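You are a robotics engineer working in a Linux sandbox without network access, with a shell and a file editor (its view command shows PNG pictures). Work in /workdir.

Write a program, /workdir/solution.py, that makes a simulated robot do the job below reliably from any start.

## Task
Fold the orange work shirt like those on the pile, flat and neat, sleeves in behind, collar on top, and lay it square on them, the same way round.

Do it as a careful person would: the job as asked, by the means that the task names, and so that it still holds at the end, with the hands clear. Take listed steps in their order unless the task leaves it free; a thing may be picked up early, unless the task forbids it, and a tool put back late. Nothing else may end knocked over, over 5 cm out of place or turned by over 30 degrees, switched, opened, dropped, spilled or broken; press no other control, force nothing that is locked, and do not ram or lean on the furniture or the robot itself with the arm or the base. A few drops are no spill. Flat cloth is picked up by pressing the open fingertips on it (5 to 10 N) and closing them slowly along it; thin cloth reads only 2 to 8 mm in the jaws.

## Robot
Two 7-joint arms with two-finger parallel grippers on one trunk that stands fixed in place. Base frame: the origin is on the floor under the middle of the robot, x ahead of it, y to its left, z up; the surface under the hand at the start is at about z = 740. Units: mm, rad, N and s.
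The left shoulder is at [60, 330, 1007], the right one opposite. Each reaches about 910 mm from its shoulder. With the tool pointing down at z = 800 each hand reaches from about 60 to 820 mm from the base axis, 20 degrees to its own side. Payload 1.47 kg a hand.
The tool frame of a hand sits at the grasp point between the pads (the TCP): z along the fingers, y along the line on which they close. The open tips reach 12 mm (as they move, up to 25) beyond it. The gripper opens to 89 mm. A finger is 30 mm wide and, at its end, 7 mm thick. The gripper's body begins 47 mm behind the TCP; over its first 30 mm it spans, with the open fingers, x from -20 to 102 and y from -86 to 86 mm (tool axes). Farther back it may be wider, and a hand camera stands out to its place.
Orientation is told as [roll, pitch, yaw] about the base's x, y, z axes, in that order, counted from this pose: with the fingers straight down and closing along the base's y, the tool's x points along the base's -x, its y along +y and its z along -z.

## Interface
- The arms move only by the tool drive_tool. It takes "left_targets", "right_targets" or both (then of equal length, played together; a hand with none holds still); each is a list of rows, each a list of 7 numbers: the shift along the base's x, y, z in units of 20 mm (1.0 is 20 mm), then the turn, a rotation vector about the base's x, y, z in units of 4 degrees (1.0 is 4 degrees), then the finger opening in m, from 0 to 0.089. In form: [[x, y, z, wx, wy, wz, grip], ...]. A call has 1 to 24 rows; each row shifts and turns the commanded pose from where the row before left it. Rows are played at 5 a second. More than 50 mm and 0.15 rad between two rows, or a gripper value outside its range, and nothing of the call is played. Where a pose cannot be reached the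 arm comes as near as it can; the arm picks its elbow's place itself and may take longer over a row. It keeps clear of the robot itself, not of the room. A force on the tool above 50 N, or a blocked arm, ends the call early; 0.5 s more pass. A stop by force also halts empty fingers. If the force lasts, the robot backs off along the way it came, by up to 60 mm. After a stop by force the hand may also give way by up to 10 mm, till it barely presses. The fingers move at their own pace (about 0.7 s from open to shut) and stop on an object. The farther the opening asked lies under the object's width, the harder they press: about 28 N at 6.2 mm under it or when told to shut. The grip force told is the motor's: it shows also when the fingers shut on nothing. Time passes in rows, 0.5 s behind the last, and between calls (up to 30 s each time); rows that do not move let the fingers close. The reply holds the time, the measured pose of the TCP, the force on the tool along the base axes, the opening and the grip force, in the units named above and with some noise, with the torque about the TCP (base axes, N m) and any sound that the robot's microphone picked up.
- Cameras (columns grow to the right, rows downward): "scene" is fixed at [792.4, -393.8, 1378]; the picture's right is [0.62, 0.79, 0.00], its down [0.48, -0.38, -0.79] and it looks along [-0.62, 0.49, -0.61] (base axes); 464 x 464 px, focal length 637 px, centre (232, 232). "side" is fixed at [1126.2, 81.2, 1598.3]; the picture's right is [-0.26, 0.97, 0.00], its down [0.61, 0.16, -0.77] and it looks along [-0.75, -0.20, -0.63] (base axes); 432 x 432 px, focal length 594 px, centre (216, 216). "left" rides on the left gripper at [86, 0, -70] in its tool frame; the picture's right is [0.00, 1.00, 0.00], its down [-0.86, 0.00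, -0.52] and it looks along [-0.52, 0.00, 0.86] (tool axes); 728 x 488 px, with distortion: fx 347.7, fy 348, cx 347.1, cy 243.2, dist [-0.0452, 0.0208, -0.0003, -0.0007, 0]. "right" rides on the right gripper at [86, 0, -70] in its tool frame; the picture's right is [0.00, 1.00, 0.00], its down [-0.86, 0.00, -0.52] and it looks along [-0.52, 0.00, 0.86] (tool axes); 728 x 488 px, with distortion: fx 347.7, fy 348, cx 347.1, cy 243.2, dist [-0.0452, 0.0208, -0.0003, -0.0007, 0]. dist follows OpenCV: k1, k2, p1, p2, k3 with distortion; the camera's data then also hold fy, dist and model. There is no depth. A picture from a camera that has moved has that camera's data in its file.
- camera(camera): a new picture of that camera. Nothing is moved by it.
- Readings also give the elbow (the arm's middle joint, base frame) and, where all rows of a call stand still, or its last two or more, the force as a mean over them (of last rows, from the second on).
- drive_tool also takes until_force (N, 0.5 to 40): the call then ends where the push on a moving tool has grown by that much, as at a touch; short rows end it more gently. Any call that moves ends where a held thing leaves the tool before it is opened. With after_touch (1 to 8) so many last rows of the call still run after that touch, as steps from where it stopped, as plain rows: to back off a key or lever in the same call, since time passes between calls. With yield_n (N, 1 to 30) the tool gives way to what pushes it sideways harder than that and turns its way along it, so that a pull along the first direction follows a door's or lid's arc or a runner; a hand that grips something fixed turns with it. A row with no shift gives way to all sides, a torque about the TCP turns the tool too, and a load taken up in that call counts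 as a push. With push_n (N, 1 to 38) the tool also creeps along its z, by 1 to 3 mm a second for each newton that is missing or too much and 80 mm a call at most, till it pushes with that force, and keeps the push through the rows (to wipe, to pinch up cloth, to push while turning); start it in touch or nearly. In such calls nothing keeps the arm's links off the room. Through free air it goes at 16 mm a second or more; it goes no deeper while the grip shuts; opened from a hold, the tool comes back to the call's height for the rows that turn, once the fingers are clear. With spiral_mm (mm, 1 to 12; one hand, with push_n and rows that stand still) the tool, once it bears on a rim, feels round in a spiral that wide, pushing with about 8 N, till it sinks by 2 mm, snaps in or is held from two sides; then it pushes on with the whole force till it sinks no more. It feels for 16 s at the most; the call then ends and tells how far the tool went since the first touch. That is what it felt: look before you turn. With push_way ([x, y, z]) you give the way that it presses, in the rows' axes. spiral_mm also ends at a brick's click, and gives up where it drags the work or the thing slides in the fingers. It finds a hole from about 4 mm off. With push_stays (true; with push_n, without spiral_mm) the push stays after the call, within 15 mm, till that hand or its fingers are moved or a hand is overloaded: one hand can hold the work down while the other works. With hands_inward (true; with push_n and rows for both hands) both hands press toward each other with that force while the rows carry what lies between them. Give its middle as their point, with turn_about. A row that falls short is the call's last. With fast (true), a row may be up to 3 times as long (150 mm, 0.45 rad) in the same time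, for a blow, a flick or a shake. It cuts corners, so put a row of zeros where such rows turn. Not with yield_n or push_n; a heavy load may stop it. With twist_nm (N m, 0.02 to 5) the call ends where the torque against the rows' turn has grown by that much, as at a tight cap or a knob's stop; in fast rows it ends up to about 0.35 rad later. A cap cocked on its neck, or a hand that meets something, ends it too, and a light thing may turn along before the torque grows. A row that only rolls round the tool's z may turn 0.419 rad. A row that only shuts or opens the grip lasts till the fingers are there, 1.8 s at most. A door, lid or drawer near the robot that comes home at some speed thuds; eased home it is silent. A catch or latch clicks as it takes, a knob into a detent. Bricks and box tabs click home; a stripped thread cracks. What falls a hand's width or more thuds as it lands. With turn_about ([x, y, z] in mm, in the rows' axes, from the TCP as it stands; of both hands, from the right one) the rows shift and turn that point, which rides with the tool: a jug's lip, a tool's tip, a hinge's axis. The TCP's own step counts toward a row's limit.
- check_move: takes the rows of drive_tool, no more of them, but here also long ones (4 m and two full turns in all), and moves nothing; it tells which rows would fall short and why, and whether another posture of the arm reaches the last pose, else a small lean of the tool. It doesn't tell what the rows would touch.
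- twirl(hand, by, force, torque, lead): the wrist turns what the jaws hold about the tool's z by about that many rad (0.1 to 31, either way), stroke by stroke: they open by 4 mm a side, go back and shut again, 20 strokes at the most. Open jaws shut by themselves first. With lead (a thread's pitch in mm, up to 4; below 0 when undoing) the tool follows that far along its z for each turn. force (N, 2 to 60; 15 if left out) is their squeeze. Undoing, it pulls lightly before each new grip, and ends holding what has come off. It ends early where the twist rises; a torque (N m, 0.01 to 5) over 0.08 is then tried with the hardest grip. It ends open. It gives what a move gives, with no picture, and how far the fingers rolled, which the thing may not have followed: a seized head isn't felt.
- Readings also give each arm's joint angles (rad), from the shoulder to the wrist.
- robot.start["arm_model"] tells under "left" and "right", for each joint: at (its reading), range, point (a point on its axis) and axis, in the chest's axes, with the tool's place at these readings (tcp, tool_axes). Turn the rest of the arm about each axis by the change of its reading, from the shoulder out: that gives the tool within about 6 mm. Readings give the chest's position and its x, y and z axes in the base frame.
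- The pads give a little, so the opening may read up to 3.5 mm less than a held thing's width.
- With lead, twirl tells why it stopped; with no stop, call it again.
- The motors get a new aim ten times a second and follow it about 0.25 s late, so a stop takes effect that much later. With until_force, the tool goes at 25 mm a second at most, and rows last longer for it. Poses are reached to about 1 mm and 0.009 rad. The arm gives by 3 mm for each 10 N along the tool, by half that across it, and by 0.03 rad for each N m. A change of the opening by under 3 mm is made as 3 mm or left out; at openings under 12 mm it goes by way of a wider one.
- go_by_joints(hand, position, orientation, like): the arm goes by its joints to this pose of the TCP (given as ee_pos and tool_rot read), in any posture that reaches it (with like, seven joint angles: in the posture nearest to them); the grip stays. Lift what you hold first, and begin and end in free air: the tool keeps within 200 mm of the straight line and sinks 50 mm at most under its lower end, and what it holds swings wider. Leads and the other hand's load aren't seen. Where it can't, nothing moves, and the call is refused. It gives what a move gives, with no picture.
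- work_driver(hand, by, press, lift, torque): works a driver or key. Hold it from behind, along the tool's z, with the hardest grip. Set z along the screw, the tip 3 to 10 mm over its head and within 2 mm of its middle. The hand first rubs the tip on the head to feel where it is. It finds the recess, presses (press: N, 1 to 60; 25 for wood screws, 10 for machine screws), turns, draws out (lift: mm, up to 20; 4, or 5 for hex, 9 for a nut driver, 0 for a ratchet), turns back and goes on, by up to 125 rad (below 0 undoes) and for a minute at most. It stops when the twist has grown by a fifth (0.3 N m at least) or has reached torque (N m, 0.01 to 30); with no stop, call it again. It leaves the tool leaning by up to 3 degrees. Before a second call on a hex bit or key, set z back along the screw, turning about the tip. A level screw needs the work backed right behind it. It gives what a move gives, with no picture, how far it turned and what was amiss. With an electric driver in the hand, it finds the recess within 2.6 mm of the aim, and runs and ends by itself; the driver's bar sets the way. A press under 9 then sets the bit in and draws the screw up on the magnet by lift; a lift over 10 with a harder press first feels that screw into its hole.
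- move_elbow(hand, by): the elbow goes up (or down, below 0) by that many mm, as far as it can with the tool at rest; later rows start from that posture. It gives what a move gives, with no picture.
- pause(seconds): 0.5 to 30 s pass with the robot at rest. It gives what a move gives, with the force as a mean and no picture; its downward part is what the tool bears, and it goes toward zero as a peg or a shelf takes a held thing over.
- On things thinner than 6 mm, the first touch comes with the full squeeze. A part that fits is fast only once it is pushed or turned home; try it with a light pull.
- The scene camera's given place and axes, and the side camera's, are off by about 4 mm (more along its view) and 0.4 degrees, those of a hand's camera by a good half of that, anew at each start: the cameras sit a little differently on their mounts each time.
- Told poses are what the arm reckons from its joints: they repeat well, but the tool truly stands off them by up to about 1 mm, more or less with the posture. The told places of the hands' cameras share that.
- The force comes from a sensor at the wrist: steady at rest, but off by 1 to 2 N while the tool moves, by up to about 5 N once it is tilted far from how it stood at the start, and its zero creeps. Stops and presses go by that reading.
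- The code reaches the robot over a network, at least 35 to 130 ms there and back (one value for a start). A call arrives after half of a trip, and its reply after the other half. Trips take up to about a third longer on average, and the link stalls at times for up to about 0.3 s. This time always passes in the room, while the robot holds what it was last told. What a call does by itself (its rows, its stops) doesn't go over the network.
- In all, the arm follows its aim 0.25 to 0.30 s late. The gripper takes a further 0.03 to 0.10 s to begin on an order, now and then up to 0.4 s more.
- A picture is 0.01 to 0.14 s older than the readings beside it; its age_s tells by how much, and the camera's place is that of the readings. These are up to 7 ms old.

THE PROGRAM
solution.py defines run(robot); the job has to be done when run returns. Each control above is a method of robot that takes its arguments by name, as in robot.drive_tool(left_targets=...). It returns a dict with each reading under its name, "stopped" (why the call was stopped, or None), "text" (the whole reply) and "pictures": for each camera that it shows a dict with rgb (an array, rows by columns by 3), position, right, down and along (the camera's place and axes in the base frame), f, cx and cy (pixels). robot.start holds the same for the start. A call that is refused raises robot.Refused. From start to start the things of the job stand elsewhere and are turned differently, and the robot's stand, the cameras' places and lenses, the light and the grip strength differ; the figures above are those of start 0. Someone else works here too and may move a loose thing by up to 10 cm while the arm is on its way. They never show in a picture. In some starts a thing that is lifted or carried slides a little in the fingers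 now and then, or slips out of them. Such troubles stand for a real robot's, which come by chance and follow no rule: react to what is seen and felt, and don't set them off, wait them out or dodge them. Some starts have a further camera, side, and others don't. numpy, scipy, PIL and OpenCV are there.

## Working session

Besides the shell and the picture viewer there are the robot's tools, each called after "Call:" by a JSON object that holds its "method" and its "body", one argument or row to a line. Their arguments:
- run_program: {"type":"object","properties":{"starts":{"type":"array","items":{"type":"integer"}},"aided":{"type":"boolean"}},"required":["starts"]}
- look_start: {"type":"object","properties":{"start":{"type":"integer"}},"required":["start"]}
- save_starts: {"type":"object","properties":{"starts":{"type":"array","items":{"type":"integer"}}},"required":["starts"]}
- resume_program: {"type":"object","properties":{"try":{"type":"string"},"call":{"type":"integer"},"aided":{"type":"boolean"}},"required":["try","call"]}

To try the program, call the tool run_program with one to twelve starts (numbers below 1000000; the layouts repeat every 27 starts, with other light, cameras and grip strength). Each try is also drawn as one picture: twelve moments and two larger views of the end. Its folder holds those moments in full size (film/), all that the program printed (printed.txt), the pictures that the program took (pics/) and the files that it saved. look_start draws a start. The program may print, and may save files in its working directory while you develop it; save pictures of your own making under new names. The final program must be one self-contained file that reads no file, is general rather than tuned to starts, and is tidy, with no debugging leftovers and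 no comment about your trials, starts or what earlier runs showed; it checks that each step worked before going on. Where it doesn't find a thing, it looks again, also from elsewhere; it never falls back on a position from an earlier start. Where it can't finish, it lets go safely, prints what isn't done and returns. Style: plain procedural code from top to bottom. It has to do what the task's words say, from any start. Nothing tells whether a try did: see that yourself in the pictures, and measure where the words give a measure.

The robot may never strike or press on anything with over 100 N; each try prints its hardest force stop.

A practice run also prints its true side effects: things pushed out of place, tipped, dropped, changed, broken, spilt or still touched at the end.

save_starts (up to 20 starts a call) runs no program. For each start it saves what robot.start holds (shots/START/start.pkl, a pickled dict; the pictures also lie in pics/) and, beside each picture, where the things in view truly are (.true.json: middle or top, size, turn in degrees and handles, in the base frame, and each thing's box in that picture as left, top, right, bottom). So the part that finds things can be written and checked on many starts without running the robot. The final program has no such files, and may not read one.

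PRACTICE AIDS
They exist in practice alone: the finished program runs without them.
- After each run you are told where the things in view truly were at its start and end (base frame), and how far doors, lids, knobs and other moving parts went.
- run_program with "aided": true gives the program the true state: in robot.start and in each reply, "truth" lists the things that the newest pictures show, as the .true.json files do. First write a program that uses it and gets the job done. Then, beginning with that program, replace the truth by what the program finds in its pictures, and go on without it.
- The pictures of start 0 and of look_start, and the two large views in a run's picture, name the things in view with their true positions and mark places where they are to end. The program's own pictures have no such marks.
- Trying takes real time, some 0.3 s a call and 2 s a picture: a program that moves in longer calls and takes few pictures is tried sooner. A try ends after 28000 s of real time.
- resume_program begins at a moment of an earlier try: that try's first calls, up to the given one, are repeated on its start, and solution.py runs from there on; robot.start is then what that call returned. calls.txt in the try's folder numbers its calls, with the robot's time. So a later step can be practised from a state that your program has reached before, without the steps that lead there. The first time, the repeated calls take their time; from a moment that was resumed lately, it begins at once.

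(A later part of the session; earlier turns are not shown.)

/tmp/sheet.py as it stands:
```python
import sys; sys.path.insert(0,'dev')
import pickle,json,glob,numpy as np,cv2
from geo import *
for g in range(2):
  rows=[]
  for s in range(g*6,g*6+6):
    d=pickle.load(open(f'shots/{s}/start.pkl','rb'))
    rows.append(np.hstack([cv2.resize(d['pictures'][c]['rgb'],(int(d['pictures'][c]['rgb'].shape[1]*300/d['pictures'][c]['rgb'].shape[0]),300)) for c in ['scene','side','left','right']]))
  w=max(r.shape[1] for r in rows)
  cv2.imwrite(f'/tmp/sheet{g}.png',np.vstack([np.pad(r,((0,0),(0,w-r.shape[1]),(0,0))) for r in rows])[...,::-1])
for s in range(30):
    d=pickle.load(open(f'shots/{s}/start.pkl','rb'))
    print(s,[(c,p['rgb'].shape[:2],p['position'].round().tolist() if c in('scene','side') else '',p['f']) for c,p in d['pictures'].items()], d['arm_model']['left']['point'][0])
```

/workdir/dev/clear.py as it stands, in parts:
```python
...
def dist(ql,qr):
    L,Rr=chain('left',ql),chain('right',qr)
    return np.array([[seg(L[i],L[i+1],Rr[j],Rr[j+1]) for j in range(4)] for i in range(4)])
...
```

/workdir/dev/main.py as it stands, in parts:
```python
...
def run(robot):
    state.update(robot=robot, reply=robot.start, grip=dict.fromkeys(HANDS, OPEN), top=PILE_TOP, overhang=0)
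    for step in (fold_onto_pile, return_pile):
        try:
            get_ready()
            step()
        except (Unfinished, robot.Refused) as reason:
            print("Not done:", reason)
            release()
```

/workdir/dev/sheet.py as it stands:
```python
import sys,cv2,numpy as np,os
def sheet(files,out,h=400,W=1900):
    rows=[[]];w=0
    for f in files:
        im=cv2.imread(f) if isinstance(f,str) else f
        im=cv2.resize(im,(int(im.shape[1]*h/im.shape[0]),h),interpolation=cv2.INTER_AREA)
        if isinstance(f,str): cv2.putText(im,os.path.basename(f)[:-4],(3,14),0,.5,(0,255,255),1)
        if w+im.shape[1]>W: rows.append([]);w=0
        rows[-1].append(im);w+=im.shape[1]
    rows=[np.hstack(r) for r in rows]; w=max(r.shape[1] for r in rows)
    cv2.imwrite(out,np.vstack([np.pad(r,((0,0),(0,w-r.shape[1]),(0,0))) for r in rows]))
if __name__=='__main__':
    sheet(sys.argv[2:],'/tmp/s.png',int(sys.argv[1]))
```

```bash
cd /workdir && python3 - <<'E'
import re,sys
sys.path.insert(0,'dev')
from clear import *
for l in open('runs/049_start143/log.txt'):
    if l.startswith('TRIAL'): print(l.strip()); continue
    J=re.findall(r'J([-\d.,]+)',l); P=re.findall(r'[lr](\[[-\d, ]+\]) F',l)
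    if len(J)==2 and (' d2 ' in l or ' d3 ' in l or 'STOP' in l or ' p0 ' in l):
        ql,qr=[np.array(j.split(','),float) for j in J]
        print('  ',l.split()[0],l.split()[1],l.split()[2],P[0],J[0],'|',J[1],'clear %.0f'%dist(ql,qr).min(),'STOP' if 'STOP' in l else '')
E
```

```text
TRIAL 1 -25 346 380
   #11 d2 t=33.9/45 [770, 160, 874] -0.5,1.4,1.3,0.9,-0.3,1.1,-1.5 | 1.2,0.9,-0.2,1.0,-0.1,1.6,2.9 clear 186 
   #12 d2 t=34.9/46 [777, 159, 874] -0.5,1.4,1.3,0.9,-0.3,1.1,-1.5 | 1.3,0.9,-0.2,1.0,-0.1,1.6,2.9 clear 148 
   #13 d2 t=35.9/48 [783, 158, 874] -0.5,1.4,1.3,0.9,-0.3,1.1,-1.5 | 1.3,0.8,-0.2,1.0,-0.1,1.6,2.9 clear 152 
   #14 d3 t=37.3/50 [778, 106, 839] -0.4,1.5,1.3,0.9,-0.4,1.0,-1.5 | 1.2,1.0,-0.2,0.9,-0.1,1.8,2.9 clear 161 
   #15 d3 t=38.6/52 [777, 107, 939] -0.4,1.3,1.3,0.9,-0.3,1.1,-1.4 | 1.2,0.8,-0.2,0.9,-0.1,1.9,2.8 clear 173 
TRIAL 1 -25 362 380
   #26 d2 t=70.8/91 [769, 143, 873] -0.5,1.4,1.3,0.9,-0.3,1.2,-1.5 | 1.2,0.9,-0.2,1.0,-0.1,1.7,2.9 clear 197 
   #27 d2 t=71.8/93 [776, 142, 874] -0.5,1.4,1.3,0.9,-0.3,1.1,-1.5 | 1.2,0.9,-0.2,1.0,-0.1,1.6,2.9 clear 186 
   #28 d2 t=72.9/94 [781, 142, 874] -0.5,1.4,1.3,1.0,-0.3,1.0,-1.5 | 1.2,0.8,-0.2,1.0,-0.1,1.6,2.9 clear 180 
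   #29 d3 t=74.9/97 [776, 91, 839] -0.4,1.5,1.2,0.9,-0.3,1.0,-1.5 | 1.2,1.0,-0.2,0.9,-0.1,1.8,2.9 clear 164 
   #30 d3 t=76.2/99 [777, 92, 938] -0.4,1.4,1.3,0.9,-0.3,1.1,-1.4 | 1.2,0.8,-0.2,0.9,-0.1,1.9,2.8 clear 183 
TRIAL 1 -25 354 395
   #41 d2 t=108.5/139 [777, 151, 875] -0.5,1.4,1.3,0.9,-0.3,1.1,-1.5 | 1.2,0.9,-0.2,1.0,-0.1,1.6,2.9 clear 186 
   #42 d2 t=109.6/140 [784, 150, 875] -0.5,1.4,1.3,0.9,-0.3,1.1,-1.5 | 1.3,0.9,-0.2,1.0,-0.1,1.6,2.9 clear 148 
   #43 d2 t=110.6/141 [789, 148, 874] -0.5,1.4,1.3,0.9,-0.3,1.1,-1.5 | 1.3,0.8,-0.2,1.0,-0.1,1.6,2.9 clear 152 
   #44 d3 t=112.0/144 [784, 99, 840] -0.4,1.5,1.3,0.9,-0.3,1.0,-1.5 | 1.2,1.0,-0.2,0.9,-0.1,1.8,2.9 clear 161 
   #45 d3 t=113.4/145 [784, 99, 940] -0.4,1.4,1.3,0.9,-0.4,1.0,-1.4 | 1.2,0.8,-0.2,0.9,-0.1,1.9,2.9 clear 183 
   #47 p0 t=117.7/150 [450, 251, 1300] 0.3,-0.5,0.0,1.7,-0.1,1.4,0.3 | 1.2,0.8,-0.2,0.9,-0.1,1.9,2.9 clear 173 
TRIAL 0.85 -25 346 380
   #57 d2 t=147.3/188 [766, 162, 874] -0.5,1.4,1.3,0.9,-0.3,1.2,-1.5 | 1.3,0.9,-0.2,1.0,-0.1,1.6,2.9 clear 148 
   #58 d2 t=148.3/189 [773, 162, 874] -0.5,1.4,1.3,0.9,-0.3,1.1,-1.5 | 1.3,0.9,-0.2,1.0,-0.1,1.6,2.9 clear 148 
   #59 d2 t=149.4/191 [778, 162, 874] -0.5,1.4,1.3,0.9,-0.3,1.1,-1.5 | 1.3,0.9,-0.2,1.0,-0.1,1.6,2.9 clear 148 
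   #60 d3 t=151.4/193 [774, 110, 839] -0.4,1.5,1.3,0.9,-0.4,1.0,-1.5 | 1.2,1.0,-0.2,0.9,-0.1,1.8,2.9 clear 161 
   #61 d3 t=152.7/195 [774, 110, 939] -0.4,1.3,1.3,0.9,-0.3,1.1,-1.4 | 1.3,0.8,-0.2,1.0,-0.1,1.9,2.8 clear 155 
TRIAL 0.85 -25 362 380
   #72 d2 t=185.8/241 [765, 147, 874] -0.5,1.4,1.3,0.9,-0.3,1.2,-1.5 | 1.2,0.9,-0.2,1.0,-0.1,1.7,2.9 clear 197 
   #73 d2 t=186.9/243 [772, 147, 874] -0.5,1.4,1.3,0.9,-0.3,1.1,-1.5 | 1.2,0.9,-0.2,1.0,-0.1,1.7,2.9 clear 197 
   #74 d2 t=187.9/244 [778, 146, 874] -0.5,1.4,1.3,0.9,-0.3,1.1,-1.5 | 1.2,0.9,-0.2,1.0,-0.1,1.7,2.9 clear 197 
   #75 d3 t=189.2/246 [774, 95, 839] -0.4,1.5,1.2,0.9,-0.3,1.0,-1.5 | 1.2,1.0,-0.2,0.9,-0.1,1.9,2.9 clear 173 
   #76 d3 t=190.4/247 [773, 95, 939] -0.4,1.3,1.3,0.9,-0.3,1.1,-1.4 | 1.2,0.8,-0.2,0.9,-0.1,1.9,2.8 clear 173 
   #77 p0 t=191.6/249 [773, 94, 939] -0.4,1.3,1.3,0.9,-0.3,1.1,-1.4 | 1.2,0.8,-0.2,0.9,-0.1,1.9,2.8 clear 173 
TRIAL 0.85 -25 354 395
   #88 d2 t=222.9/293 [771, 154, 874] -0.5,1.4,1.3,0.9,-0.3,1.1,-1.5 | 1.2,0.9,-0.2,1.0,-0.1,1.7,2.9 clear 197 
   #89 d2 t=224.0/294 [778, 153, 874] -0.5,1.4,1.3,0.9,-0.3,1.1,-1.5 | 1.3,0.9,-0.2,1.0,-0.1,1.7,2.9 clear 156 
   #90 d2 t=225.0/295 [784, 152, 874] -0.5,1.4,1.3,0.9,-0.3,1.1,-1.5 | 1.3,0.9,-0.2,1.0,-0.1,1.7,2.9 clear 156 
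   #91 d3 t=226.3/297 [780, 102, 839] -0.4,1.5,1.3,0.9,-0.4,1.0,-1.5 | 1.2,1.0,-0.2,1.0,-0.1,1.8,2.9 clear 173 
   #92 d3 t=228.4/300 [781, 103, 938] -0.4,1.3,1.3,0.9,-0.3,1.1,-1.4 | 1.2,0.8,-0.2,0.9,-0.1,1.9,2.8 clear 173 
   #93 p0 t=229.6/302 [781, 103, 938] -0.4,1.3,1.3,0.9,-0.3,1.1,-1.4 | 1.2,0.8,-0.2,0.9,-0.1,1.9,2.8 clear 173 
TRIAL 0.5 -25 346 380
   #103 d2 t=259.9/337 [754, 170, 873] -0.5,1.4,1.3,0.9,-0.3,1.2,-1.5 | 1.3,0.9,-0.2,1.0,-0.1,1.7,2.9 clear 156 
   #104 d2 t=261.0/339 [762, 170, 873] -0.5,1.4,1.3,0.9,-0.3,1.2,-1.5 | 1.3,0.9,-0.2,1.0,-0.1,1.7,2.9 clear 156 
   #105 d2 t=262.0/340 [767, 170, 874] -0.5,1.4,1.3,0.9,-0.3,1.2,-1.5 | 1.3,0.9,-0.2,1.0,-0.1,1.7,2.9 clear 156 
   #106 d3 t=263.4/342 [765, 116, 839] -0.4,1.5,1.2,0.9,-0.3,1.1,-1.5 | 1.2,1.0,-0.2,0.9,-0.1,1.9,2.9 clear 173 
   #107 d3 t=264.7/344 [765, 117, 939] -0.4,1.3,1.3,0.9,-0.3,1.2,-1.4 | 1.3,0.8,-0.2,0.9,-0.1,2.0,2.8 clear 158 
TRIAL 0.5 -25 362 380
   #117 d2 t=295.2/380 [754, 154, 874] -0.5,1.4,1.3,0.9,-0.3,1.2,-1.5 | 1.2,0.9,-0.1,1.0,-0.2,1.7,2.9 clear 178 
   #118 d2 t=296.3/381 [762, 154, 874] -0.5,1.4,1.3,0.9,-0.3,1.2,-1.5 | 1.2,0.9,-0.1,1.0,-0.2,1.7,2.9 clear 178 
   #119 d2 t=297.4/382 [767, 154, 874] -0.5,1.4,1.3,0.9,-0.4,1.1,-1.5 | 1.3,0.9,-0.1,1.0,-0.2,1.7,2.9 clear 136 
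   #120 d3 t=298.6/384 [764, 102, 839] -0.4,1.5,1.3,0.9,-0.4,1.1,-1.5 | 1.2,1.0,-0.1,0.9,-0.1,1.9,2.9 clear 150 
   #121 d3 t=299.9/385 [764, 101, 938] -0.4,1.4,1.3,0.9,-0.4,1.1,-1.4 | 1.2,0.8,-0.2,1.0,-0.2,2.0,2.8 clear 202 
TRIAL 0.5 -25 354 395
   #131 d2 t=330.8/418 [761, 161, 875] -0.5,1.4,1.3,0.9,-0.3,1.2,-1.5 | 1.2,0.9,-0.1,1.0,-0.2,1.7,2.9 clear 178 
   #132 d2 t=331.8/419 [768, 161, 874] -0.5,1.4,1.3,0.9,-0.3,1.2,-1.5 | 1.3,0.9,-0.1,1.0,-0.2,1.7,2.9 clear 136 
   #133 d2 t=332.9/419 [774, 160, 874] -0.5,1.4,1.3,0.9,-0.3,1.1,-1.5 | 1.3,0.9,-0.1,1.0,-0.1,1.7,2.9 clear 132 
   #134 d3 t=334.2/421 [771, 109, 840] -0.4,1.5,1.3,0.9,-0.4,1.0,-1.5 | 1.2,1.0,-0.1,0.9,-0.1,1.9,2.9 clear 150 
   #135 d3 t=335.5/422 [771, 109, 940] -0.4,1.3,1.3,0.9,-0.3,1.1,-1.4 | 1.2,0.8,-0.2,0.9,-0.1,2.0,2.8 clear 185 
TRIAL 0 -25 346 380
   #145 d2 t=364.8/450 [736, 180, 875] -0.7,1.4,1.3,1.2,-0.3,1.1,-1.5 | 1.3,0.9,-0.1,1.0,-0.2,1.7,2.9 clear 170 
   #146 d2 t=365.8/451 [744, 180, 875] -0.6,1.4,1.3,1.1,-0.3,1.1,-1.5 | 1.3,0.9,-0.1,1.0,-0.2,1.7,2.9 clear 154 
   #147 d2 t=366.9/452 [750, 179, 875] -0.6,1.4,1.3,1.0,-0.3,1.2,-1.5 | 1.3,0.8,-0.1,1.0,-0.2,1.7,2.9 clear 159 
   #148 d3 t=368.9/454 [750, 129, 840] -0.5,1.5,1.3,1.0,-0.3,1.1,-1.5 | 1.2,1.0,-0.1,0.9,-0.2,1.9,2.8 clear 176 
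   #149 d3 t=371.0/458 [750, 129, 939] -0.5,1.3,1.3,1.0,-0.3,1.2,-1.4 | 1.3,0.8,-0.1,1.0,-0.2,2.0,2.8 clear 166 
TRIAL 0 -25 362 380
   #159 d2 t=401.7/499 [736, 166, 875] -0.6,1.4,1.3,1.2,-0.3,1.1,-1.4 | 1.2,0.9,-0.1,1.0,-0.2,1.8,2.9 clear 205 
   #160 d2 t=402.7/500 [744, 165, 874] -0.6,1.4,1.3,1.1,-0.3,1.1,-1.5 | 1.2,0.9,-0.1,1.0,-0.2,1.8,2.9 clear 205 
   #161 d2 t=403.8/501 [750, 166, 874] -0.6,1.4,1.3,1.0,-0.3,1.1,-1.5 | 1.3,0.9,-0.1,1.0,-0.2,1.8,2.9 clear 160 
   #162 d3 t=405.3/503 [750, 112, 839] -0.5,1.5,1.3,1.0,-0.4,1.0,-1.4 | 1.2,1.0,-0.1,0.9,-0.2,2.0,2.9 clear 178 
   #163 d3 t=406.7/505 [751, 113, 940] -0.5,1.3,1.3,1.0,-0.3,1.1,-1.3 | 1.2,0.8,-0.1,0.9,-0.2,2.1,2.8 clear 210 
TRIAL 0 -25 354 395
   #173 d2 t=435.9/537 [743, 172, 873] -0.6,1.4,1.3,1.1,-0.3,1.1,-1.4 | 1.2,0.9,-0.1,1.0,-0.2,1.8,2.9 clear 205 
   #174 d2 t=437.0/538 [751, 173, 874] -0.6,1.4,1.3,1.0,-0.3,1.1,-1.4 | 1.3,0.9,-0.1,1.0,-0.2,1.8,2.9 clear 160 
   #175 d2 t=438.0/539 [757, 172, 874] -0.5,1.4,1.3,1.0,-0.3,1.2,-1.5 | 1.3,0.9,-0.1,1.0,-0.2,1.8,2.9 clear 143 
   #176 d3 t=439.4/541 [758, 121, 839] -0.5,1.5,1.3,1.0,-0.3,1.1,-1.5 | 1.2,1.0,-0.1,0.9,-0.2,2.0,2.9 clear 178 
   #177 d3 t=440.9/542 [758, 120, 939] -0.5,1.3,1.3,1.0,-0.3,1.2,-1.4 | 1.2,0.9,-0.1,0.9,-0.2,2.1,2.8 clear 190 
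```

```bash
cd /workdir && python3 dev/fin.py runs/047_* ; cat dev/main.py dev/wrap.py > solution.py
```

```text
(no output)
```

View /tmp/s.png

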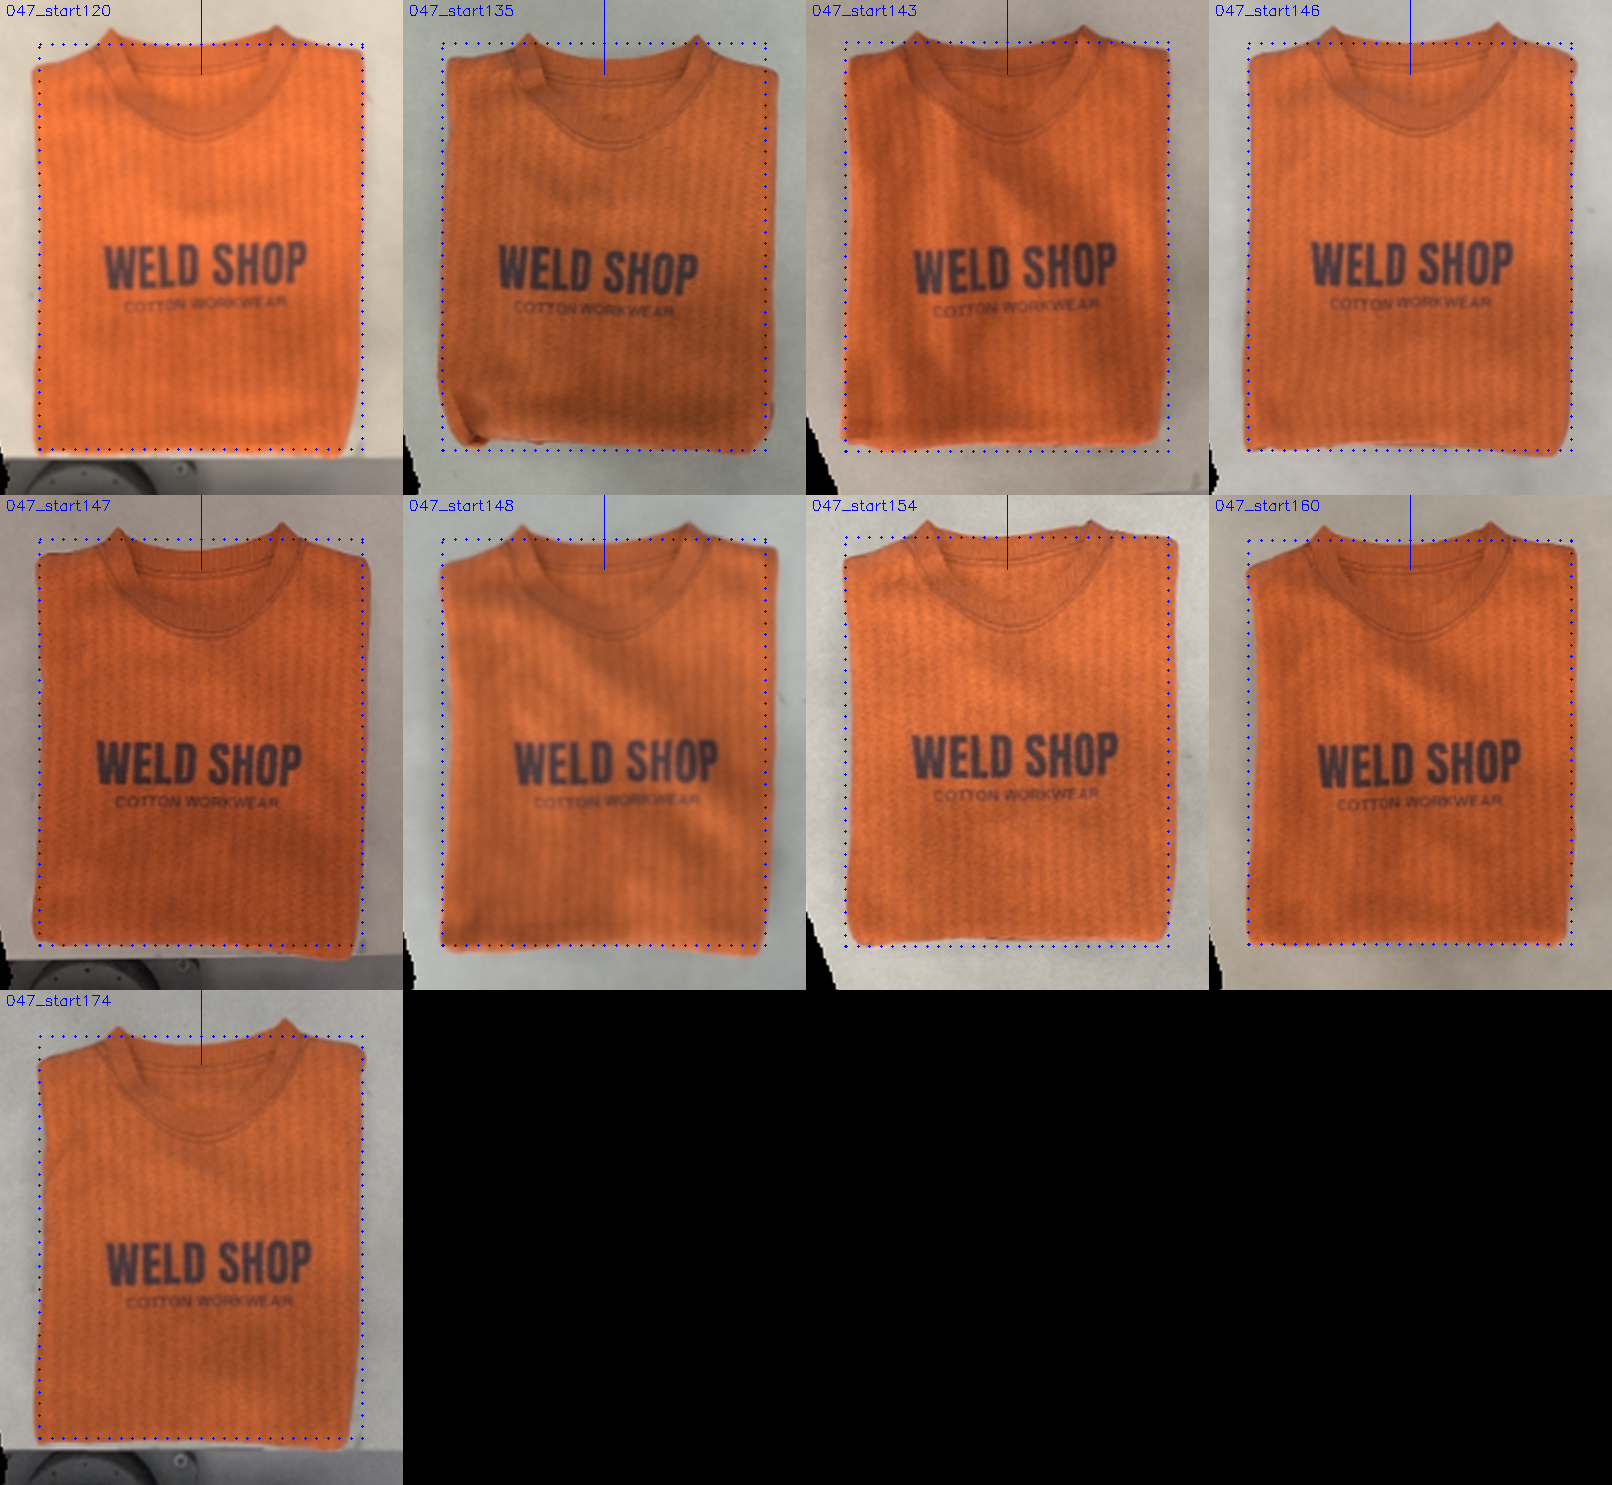

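Call:
{"method": "run_program", "body": {
  "starts": [170,185,201,162,163,164,165,166,167,168,169,171],
  "aided": true
}}

```text
start 170: the program ran to its end; ended at 151 s after 82 calls; force stops 0; side effects: none; picture: runs/050_start170/film.png
truly, at the start (base frame, mm): orange work shirt middle [544.0, 87.0, 759.0], its own corners (two of the hem, then the upper outer ends) [[520.0, 336.0, 742.0], [418.0, -99.0, 745.0], [590.0, -106.0, 741.0], [607.0, 277.0, 741.0]], the middle of its top edge [644.0, 43.0, 742.0], 37% lying open; folded orange work shirt middle [570.0, -438.0, 789.0], turned -101.0 degrees; folded orange work shirt middle [582.0, -439.0, 769.0], turned -100.0 degrees; folded orange work shirt middle [575.0, -441.0, 749.0], turned -103.0 degrees
truly, at the end (base frame, mm): orange work shirt middle [558.0, -437.0, 810.0], its own corners (two of the hem, then the upper outer ends) [[686.0, -443.0, 801.0], [682.0, -524.0, 802.0], [635.0, -400.0, 801.0], [600.0, -491.0, 806.0]], the middle of its top edge [733.0, -469.0, 800.0], 29% lying open; folded orange work shirt middle [568.0, -439.0, 789.0], turned -101.0 degrees
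   measure_half -> [{'left': [725, 308], 'right': [683, 68]}, 360.6, None]
   measure_half -> [{'left': [724, 308], 'right': [683, 67]}, 360.4, None]
   pile_shift -> [0, 0]
   measure_folded -> [[1, 4, 8, 5], 2.0, 140.7]

start 185: the program ran to its end; ended at 157 s after 89 calls; force stops 0; side effects: none; picture: runs/050_start185/film.png
truly, at the start (base frame, mm): orange work shirt middle [508.0, -93.0, 759.0], its own corners (two of the hem, then the upper outer ends) [[370.0, 116.0, 742.0], [483.0, -316.0, 745.0], [639.0, -243.0, 741.0], [475.0, 105.0, 741.0]], the middle of its top edge [617.0, -85.0, 742.0], 37% lying open
truly, at the end (base frame, mm): orange work shirt middle [623.0, -607.0, 810.0], its own corners (two of the hem, then the upper outer ends) [[758.0, -594.0, 800.0], [745.0, -649.0, 803.0], [706.0, -550.0, 800.0], [668.0, -667.0, 808.0]], the middle of its top edge [811.0, -626.0, 800.0], 29% lying open
   measure_half -> [{'left': [686, 316], 'right': [667, 73]}, 360.6, None]
   measure_half -> [{'left': [686, 315], 'right': [667, 72]}, 360.3, None]
   pile_shift -> [0, 0]
   measure_folded -> [[13, 4, 13, 3], 4.3, 145.7]

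start 201: the program ran to its end; ended at 161 s after 86 calls; force stops 0; side effects: none; picture: runs/050_start201/film.png
truly, at the start (base frame, mm): orange work shirt middle [579.0, 85.0, 759.0], its own corners (two of the hem, then the upper outer ends) [[560.0, 335.0, 742.0], [448.0, -98.0, 745.0], [620.0, -110.0, 741.0], [646.0, 274.0, 741.0]], the middle of its top edge [677.0, 38.0, 742.0], 37% lying open; folded orange work shirt middle [601.0, -459.0, 789.0], turned -89.0 degrees; folded orange work shirt middle [611.0, -450.0, 769.0], turned -88.0 degrees; folded orange work shirt middle [608.0, -459.0, 749.0], turned -91.0 degrees
truly, at the end (base frame, mm): orange work shirt middle [584.0, -463.0, 810.0], its own corners (two of the hem, then the upper outer ends) [[720.0, -441.0, 800.0], [726.0, -524.0, 800.0], [641.0, -407.0, 800.0], [644.0, -519.0, 806.0]], the middle of its top edge [766.0, -461.0, 800.0], 28% lying open; folded orange work shirt middle [602.0, -460.0, 789.0], turned -90.0 degrees
   measure_half -> [{'left': [721, 302], 'right': [685, 62]}, 361.9, None]
   measure_half -> [{'left': [722, 302], 'right': [686, 60]}, 360.1, None]
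   pile_shift -> [0, 0]
   measure_folded -> [[5, 9, 4, 2], 0.1, 149.0]

start 162: the program ran to its end; ended at 166 s after 90 calls; force stops 0; side effects: none; picture: runs/050_start162/film.png
truly, at the start (base frame, mm): orange work shirt middle [408.0, -37.0, 759.0], its own corners (two of the hem, then the upper outer ends) [[287.0, 182.0, 742.0], [366.0, -258.0, 745.0], [527.0, -197.0, 741.0], [391.0, 163.0, 741.0]], the middle of its top edge [518.0, -38.0, 742.0], 37% lying open; folded orange work shirt middle [506.0, -603.0, 789.0], turned -84.0 degrees; folded orange work shirt middle [515.0, -589.0, 769.0], turned -83.0 degrees; folded orange work shirt middle [511.0, -597.0, 749.0], turned -85.0 degrees
truly, at the end (base frame, mm): orange work shirt middle [497.0, -602.0, 811.0], its own corners (two of the hem, then the upper outer ends) [[617.0, -566.0, 800.0], [618.0, -623.0, 803.0], [547.0, -534.0, 800.0], [540.0, -615.0, 805.0]], the middle of its top edge [678.0, -589.0, 800.0], 29% lying open; folded orange work shirt middle [507.0, -605.0, 789.0], turned -83.0 degrees
   measure_half -> [{'left': [686, 315], 'right': [667, 66]}, 354.0, None]
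   measure_half -> [{'left': [685, 315], 'right': [666, 66]}, 354.3, None]
   pile_shift -> [0, 0]
   measure_folded -> [[-2, 1, 10, 6], -7.4, 149.0]

start 163: the program ran to its end; ended at 171 s after 90 calls; force stops 0; side effects: none; picture: runs/050_start163/film.png
truly, at the start (base frame, mm): orange work shirt middle [405.0, -105.0, 759.0], its own corners (two of the hem, then the upper outer ends) [[354.0, 140.0, 742.0], [298.0, -304.0, 745.0], [471.0, -293.0, 741.0], [448.0, 90.0, 741.0]], the middle of its top edge [509.0, -139.0, 742.0], 37% lying open; folded orange work shirt middle [546.0, -624.0, 789.0], turned -75.0 degrees; folded orange work shirt middle [552.0, -620.0, 769.0], turned -73.0 degrees; folded orange work shirt middle [549.0, -624.0, 749.0], turned -76.0 degrees
truly, at the end (base frame, mm): orange work shirt middle [535.0, -634.0, 809.0], its own corners (two of the hem, then the upper outer ends) [[656.0, -569.0, 800.0], [677.0, -644.0, 800.0], [577.0, -563.0, 800.0], [613.0, -670.0, 809.0]], the middle of its top edge [712.0, -579.0, 800.0], 29% lying open; folded orange work shirt middle [549.0, -626.0, 789.0], turned -73.0 degrees
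   measure_half -> [{'left': [674, 325], 'right': [662, 87]}, 366.8, None]
   measure_half -> [{'left': [673, 324], 'right': [662, 86]}, 366.3, None]
   pile_shift -> [0, 0]
   measure_folded -> [[6, 9, 10, 0], 1.1, 147.0]

start 164: the program ran to its end; ended at 162 s after 88 calls; force stops 0; side effects: none; picture: runs/050_start164/film.png
truly, at the start (base frame, mm): orange work shirt middle [397.0, -33.0, 759.0], its own corners (two of the hem, then the upper outer ends) [[317.0, 204.0, 742.0], [316.0, -243.0, 745.0], [485.0, -211.0, 741.0], [415.0, 167.0, 741.0]], the middle of its top edge [504.0, -53.0, 742.0], 37% lying open; folded orange work shirt middle [469.0, -537.0, 789.0], turned -93.0 degrees; folded orange work shirt middle [482.0, -532.0, 769.0], turned -92.0 degrees
truly, at the end (base frame, mm): orange work shirt middle [452.0, -533.0, 809.0], its own corners (two of the hem, then the upper outer ends) [[569.0, -532.0, 803.0], [557.0, -585.0, 804.0], [525.0, -480.0, 800.0], [520.0, -590.0, 811.0]], the middle of its top edge [645.0, -542.0, 801.0], 30% lying open; folded orange work shirt middle [468.0, -538.0, 789.0], turned -92.0 degrees
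   measure_half -> [{'left': [666, 327], 'right': [661, 86]}, 362.9, None]
   measure_half -> [{'left': [665, 327], 'right': [661, 85]}, 362.9, None]
   pile_shift -> [0, 0]
   measure_folded -> [[15, 5, 14, 9], -2.5, 146.1]

start 165: the program ran to its end; ended at 161 s after 84 calls; force stops 0; side effects: none; picture: runs/050_start165/film.png
truly, at the start (base frame, mm): orange work shirt middle [433.0, 113.0, 759.0], its own corners (two of the hem, then the upper outer ends) [[394.0, 360.0, 742.0], [317.0, -80.0, 745.0], [489.0, -78.0, 741.0], [485.0, 306.0, 741.0]], the middle of its top edge [535.0, 74.0, 742.0], 37% lying open
truly, at the end (base frame, mm): orange work shirt middle [512.0, -446.0, 809.0], its own corners (two of the hem, then the upper outer ends) [[633.0, -388.0, 800.0], [636.0, -442.0, 803.0], [569.0, -370.0, 800.0], [571.0, -483.0, 808.0]], the middle of its top edge [694.0, -399.0, 801.0], 30% lying open; folded orange work shirt middle [526.0, -439.0, 789.0], turned -76.0 degrees
   measure_half -> [{'left': [679, 319], 'right': [661, 78]}, 362.9, None]
   measure_half -> [{'left': [679, 319], 'right': [661, 79]}, 363.4, None]
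   pile_shift -> [0, 0]
   measure_folded -> [[7, 7, 14, 2], -0.3, 145.0]

start 166: the program ran to its end; ended at 167 s after 90 calls; force stops 0; side effects: none; picture: runs/050_start166/film.png
truly, at the start (base frame, mm): orange work shirt middle [457.0, -75.0, 759.0], its own corners (two of the hem, then the upper outer ends) [[415.0, 172.0, 742.0], [343.0, -269.0, 745.0], [515.0, -265.0, 741.0], [507.0, 119.0, 741.0]], the middle of its top edge [559.0, -112.0, 742.0], 37% lying open; folded orange work shirt middle [439.0, -601.0, 789.0], turned -85.0 degrees
truly, at the end (base frame, mm): orange work shirt middle [427.0, -601.0, 810.0], its own corners (two of the hem, then the upper outer ends) [[549.0, -559.0, 800.0], [554.0, -610.0, 803.0], [498.0, -527.0, 800.0], [481.0, -644.0, 808.0]], the middle of its top edge [615.0, -581.0, 800.0], 29% lying open
   measure_half -> [{'left': [685, 324], 'right': [669, 82]}, 361.9, None]
   measure_half -> [{'left': [685, 324], 'right': [669, 81]}, 361.6, None]
   pile_shift -> [0, 0]
   measure_folded -> [[5, 1, 14, 3], -0.8, 143.0]

start 167: the program ran to its end; ended at 166 s after 84 calls; force stops 0; side effects: none; picture: runs/050_start167/film.png
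truly, at the start (base frame, mm): orange work shirt middle [461.0, 66.0, 759.0], its own corners (two of the hem, then the upper outer ends) [[476.0, 315.0, 742.0], [307.0, -98.0, 745.0], [476.0, -133.0, 741.0], [554.0, 243.0, 741.0]], the middle of its top edge [553.0, 6.0, 742.0], 37% lying open; folded orange work shirt middle [504.0, -442.0, 789.0], turned -72.0 degrees; folded orange work shirt middle [510.0, -440.0, 769.0], turned -71.0 degrees; folded orange work shirt middle [507.0, -444.0, 749.0], turned -74.0 degrees
truly, at the end (base frame, mm): orange work shirt middle [499.0, -442.0, 810.0], its own corners (two of the hem, then the upper outer ends) [[611.0, -374.0, 800.0], [624.0, -429.0, 803.0], [543.0, -352.0, 800.0], [557.0, -465.0, 816.0]], the middle of its top edge [674.0, -372.0, 800.0], 29% lying open; folded orange work shirt middle [517.0, -435.0, 789.0], turned -70.0 degrees
   measure_half -> [{'left': [691, 319], 'right': [673, 76]}, 360.0, None]
   measure_half -> [{'left': [691, 319], 'right': [672, 76]}, 360.1, None]
   pile_shift -> [0, 0]
   measure_folded -> [[9, 1, 14, 3], 0.7, 146.9]

start 168: the program ran to its end; ended at 162 s after 87 calls; force stops 0; side effects: none; picture: runs/050_start168/film.png
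truly, at the start (base frame, mm): orange work shirt middle [421.0, 74.0, 759.0], its own corners (two of the hem, then the upper outer ends) [[362.0, 317.0, 742.0], [322.0, -128.0, 745.0], [494.0, -111.0, 741.0], [457.0, 271.0, 741.0]], the middle of its top edge [526.0, 44.0, 742.0], 37% lying open; folded orange work shirt middle [496.0, -504.0, 789.0], turned -78.0 degrees; folded orange work shirt middle [504.0, -495.0, 769.0], turned -77.0 degrees; folded orange work shirt middle [500.0, -499.0, 749.0], turned -80.0 degrees
truly, at the end (base frame, mm): orange work shirt middle [482.0, -510.0, 809.0], its own corners (two of the hem, then the upper outer ends) [[601.0, -457.0, 800.0], [613.0, -529.0, 804.0], [534.0, -439.0, 800.0], [553.0, -550.0, 808.0]], the middle of its top edge [667.0, -466.0, 800.0], 30% lying open; folded orange work shirt middle [502.0, -504.0, 789.0], turned -77.0 degrees
   measure_half -> [{'left': [669, 319], 'right': [657, 84]}, 368.9, None]
   measure_half -> [{'left': [670, 319], 'right': [658, 84]}, 369.3, None]
   pile_shift -> [0, 0]
   measure_folded -> [[17, 6, 10, 4], 0.2, 149.0]

start 169: the program ran to its end; ended at 160 s after 88 calls; force stops 0; side effects: none; picture: runs/050_start169/film.png
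truly, at the start (base frame, mm): orange work shirt middle [491.0, -19.0, 759.0], its own corners (two of the hem, then the upper outer ends) [[394.0, 212.0, 742.0], [425.0, -234.0, 745.0], [592.0, -190.0, 741.0], [495.0, 181.0, 741.0]], the middle of its top edge [600.0, -32.0, 742.0], 37% lying open; folded orange work shirt middle [459.0, -523.0, 789.0], turned -94.0 degrees; folded orange work shirt middle [472.0, -521.0, 769.0], turned -93.0 degrees; folded orange work shirt middle [465.0, -530.0, 749.0], turned -95.0 degrees
truly, at the end (base frame, mm): orange work shirt middle [444.0, -530.0, 809.0], its own corners (two of the hem, then the upper outer ends) [[581.0, -508.0, 800.0], [579.0, -568.0, 800.0], [514.0, -469.0, 800.0], [478.0, -561.0, 815.0]], the middle of its top edge [627.0, -541.0, 800.0], 29% lying open
   measure_half -> [{'left': [700, 311], 'right': [675, 63]}, 355.5, None]
   measure_half -> [{'left': [700, 310], 'right': [674, 63]}, 355.5, None]
   pile_shift -> [0, 0]
   measure_folded -> [[3, 6, 12, 3], -4.2, 145.0]

start 171: the program ran to its end; ended at 168 s after 90 calls; force stops 0; side effects: none; picture: runs/050_start171/film.png
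truly, at the start (base frame, mm): orange work shirt middle [413.0, -117.0, 759.0], its own corners (two of the hem, then the upper outer ends) [[331.0, 120.0, 742.0], [333.0, -327.0, 745.0], [502.0, -295.0, 741.0], [430.0, 83.0, 741.0]], the middle of its top edge [520.0, -137.0, 742.0], 37% lying open
truly, at the end (base frame, mm): orange work shirt middle [500.0, -601.0, 810.0], its own corners (two of the hem, then the upper outer ends) [[634.0, -593.0, 800.0], [634.0, -656.0, 800.0], [563.0, -544.0, 800.0], [554.0, -645.0, 809.0]], the middle of its top edge [680.0, -612.0, 800.0], 29% lying open; folded orange work shirt middle [511.0, -601.0, 789.0], turned -93.0 degrees
   measure_half -> [{'left': [680, 318], 'right': [666, 64]}, 350.6, None]
   measure_half -> [{'left': [680, 318], 'right': [666, 64]}, 350.5, None]
   pile_shift -> [0, 0]
   measure_folded -> [[-2, 5, 14, 3], -3.6, 144.0]
```

```bash
cd /workdir && python3 dev/fin.py runs/050_* ; python3 dev/reg.py runs/050_*
```

```text
                 cre  line     L    dL    cw    Ai    Bu    px    py    pt    bn    br    bf    bl  coff    nr    nl    fr    fl  neck necky   top    ex    et
050_start169    -3.1   101   356     2   144    89   273   506  -231    -2     3     6    12     3    -4  -172  -177   161   151   172    -2   839    -1  -0.4
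050_start162    -1.6   102   354    -0   150    90   275   507  -228    -2    -2     1    10     6    -7  -163  -171   167   157   172    -3   846     1  -0.4
050_start185    -1.6   106   360    -4   145    94   269   614  -240   -29    13     4    13     3     4  -186  -182   161   153   170     1   836     6  -0.3
050_start167    -1.6   106   360     0   146    94   269   508  -225    -1     9     1    14     3     1  -181  -186   161   150   169     6   840     2  -1.2
050_start166    -0.9   107   362     2   146    94   268   502  -225    -1     5     1    14     3    -1  -179  -183   170   150   175     5   842     3  -1.2
050_start165    -1.3   108   363     1   148    96   265   510  -230    -1     7     7    14     2    -0  -179  -185   173   148   172     0   832     6  -1.2
050_start170    -7.0   108   360    -5   142    96   269   565  -230    -9     1     4     8     5     2  -172  -174   159   153   168     2   837     2  -0.2
050_start168    -0.0   110   369    -4   150    98   260   502  -228    -2    17     6    10     4     0  -187  -182   157   147   168     2   836     9  -0.4
050_start163     0.1   114   366    -2   148   103   263   541  -232    -1     6     9    10     0     1  -174  -179   157   152   169    -2   833     3  -1.2
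050_start201    -5.8   117   360    -5   149   105   269   559  -231    -1     5     9     4     2     0  -171  -176   153   144   163     2   840     3  -1.2
050_start171    -0.3   118   350    -1   147   106   279   504  -227    -1    -2     5    14     3    -4  -167  -173   161   157   169    -2   838     1  -0.2
050_start164     1.8   119   363   -10   145   108   267   505  -225    -2    15     5    14     9    -2  -183  -184   160   160   175     5   838     3  -0.4
```

View /tmp/s.png

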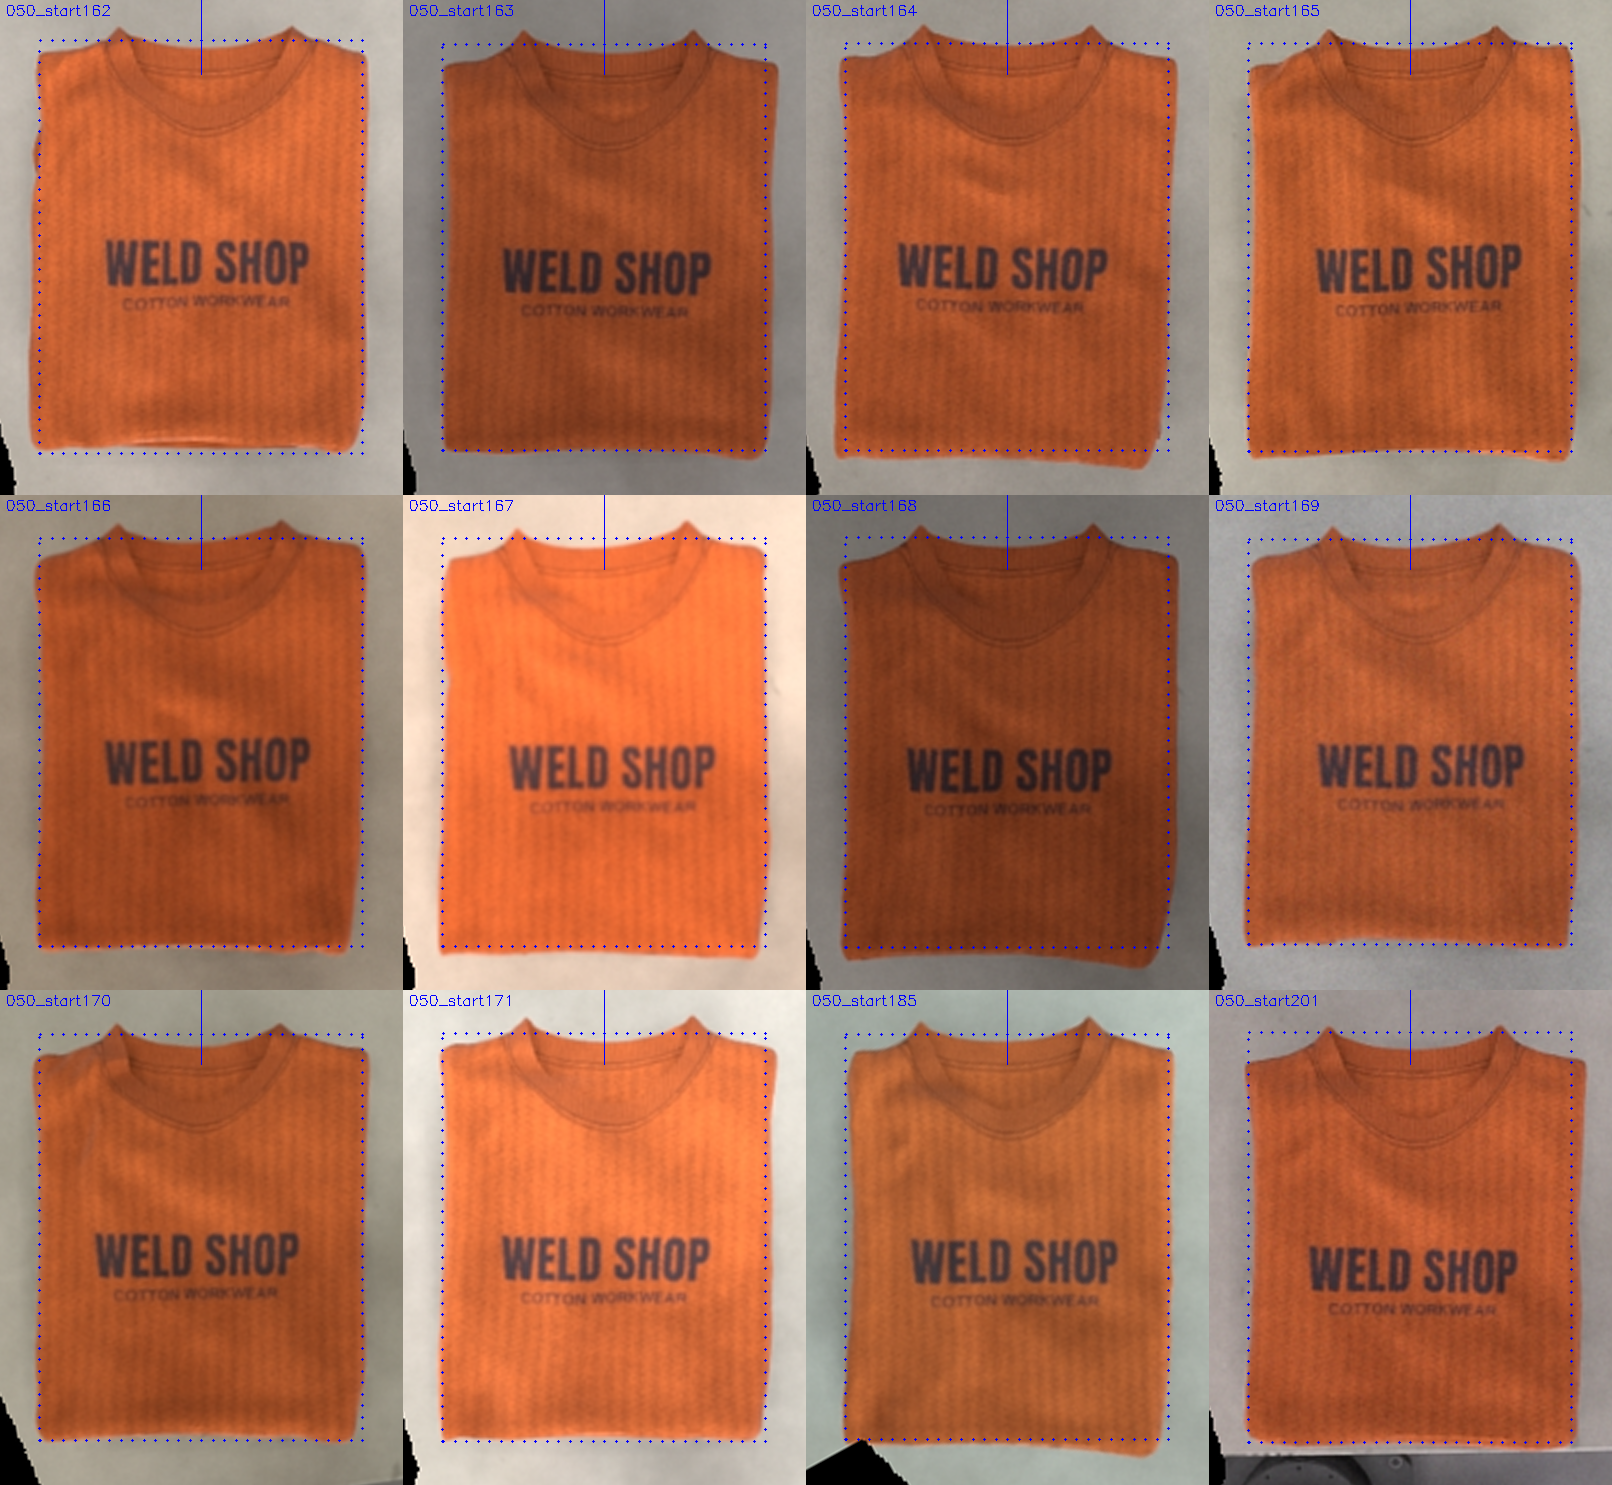

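```bash
cd /workdir && cp dev/main.py dev/main_050.py && python3 - <<'E'
p='dev/main.py'; s=open(p).read()
def rep(old,new):
    global s
    assert s.count(old)==1,old; s=s.replace(old,new)
rep('''    for step in (fold_onto_pile, return_pile):
''','''    for job, step in (("folding the shirt neatly onto the pile", fold_onto_pile), ("putting the pile back", return_pile)):
''')
rep('''print("Not done:", reason)''','''print("Not done: %s (%s)" % (job, reason))''')
open(p,'w').write(s)
E
cat dev/fin.py; ls runs/050_start170/pics | head -50; cat runs/050_start170/pics/$(ls runs/050_start170/pics | grep json | tail -1)
```

```text
import sys,re,ast,glob,cv2,numpy as np
sys.path.insert(0,'/workdir/dev')
from sheet import sheet
def final(d):
    L=open(d+'/log.txt').read().splitlines()
    i=[k for k,l in enumerate(L) if 'measure_folded' in l]
    if not i: return None
    i=i[0]
    v=[int(l.split()[1]) for l in L[:i] if l.strip().startswith('view')][-1]
    fp=[l for l in L[:i] if 'find_pile ->' in l]
    # last bare pile
    k=[j for j,l in enumerate(L[:i]) if l.strip().startswith('view') and l.split()[2]=='791.0' and 'find_pile' in L[j+1]][-1]
    c,t,sz,_=ast.literal_eval(L[k+1].split("->")[1]); sz=sz if isinstance(sz,list) else (sz,281)
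    im=cv2.imread(d+'/top_%02d.png'%v)
    S=1.15
    a,b=np.meshgrid(np.arange(215,-215,-1/S),np.arange(175,-175,-1/S),indexing='ij')
    T=np.radians(t)
    x=c[0]+a*np.cos(T)-b*np.sin(T); y=c[1]+a*np.sin(T)+b*np.cos(T)
    o=cv2.remap(im,((900-y)/2).astype(np.float32),((1100-x)/2).astype(np.float32),cv2.INTER_CUBIC)
    P=lambda a,b:(int((175-b)*S),int((215-a)*S))
    for sa in (-1,1):
        for q in np.arange(-sz[1]/2,sz[1]/2,10): cv2.circle(o,P(sa*sz[0]/2,q),1,(255,0,0),-1)
        for q in np.arange(-sz[0]/2,sz[0]/2,10): cv2.circle(o,P(q,sa*sz[1]/2),1,(255,0,0),-1)
    cv2.line(o,P(215,0),P(150,0),(255,0,0),1)
    cv2.putText(o,d.split('/')[-1],(5,15),0,.5,(255,0,0),1)
    return o
ims=[i for i in map(final,sys.argv[1:]) if i is not None]
while len(ims)%4: ims.append(np.zeros_like(ims[0]))
cv2.imwrite('/tmp/s.png',np.vstack([np.hstack(ims[k:k+4]) for k in range(0,len(ims),4)]))
000_left.json
000_left.png
000_right.json
000_right.png
000_scene.json
000_scene.png
000_side.json
000_side.png
005_left.json
005_left.png
006_right.json
006_right.png
008_right.json
008_right.png
010_left.json
010_left.png
011_right.json
011_right.png
014_left.json
014_left.png
015_right.json
015_right.png
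040_left.json
040_left.png
041_right.json
041_right.png
044_right.json
044_right.png
047_right.json
047_right.png
059_right.json
059_right.png
061_left.json
061_left.png
062_right.json
062_right.png
066_left.json
066_left.png
067_right.json
067_right.png
078_right.json
078_right.png
088_right.json
088_right.png
092_right.json
092_right.png
104_right.json
104_right.png
{"position": [562.6, -437.3, 1326.3], "right": [0.0014, -1.0, 0.0048], "down": [-1.0, -0.0014, 0.0031], "along": [-0.003, -0.0048, -1.0], "f": 347.7, "cx": 347.1, "cy": 243.2, "fy": 348.0, "dist": [-0.0452, 0.0208, -0.0003, -0.0007, 0], "model": "radial", "age_s": 0.032}
```

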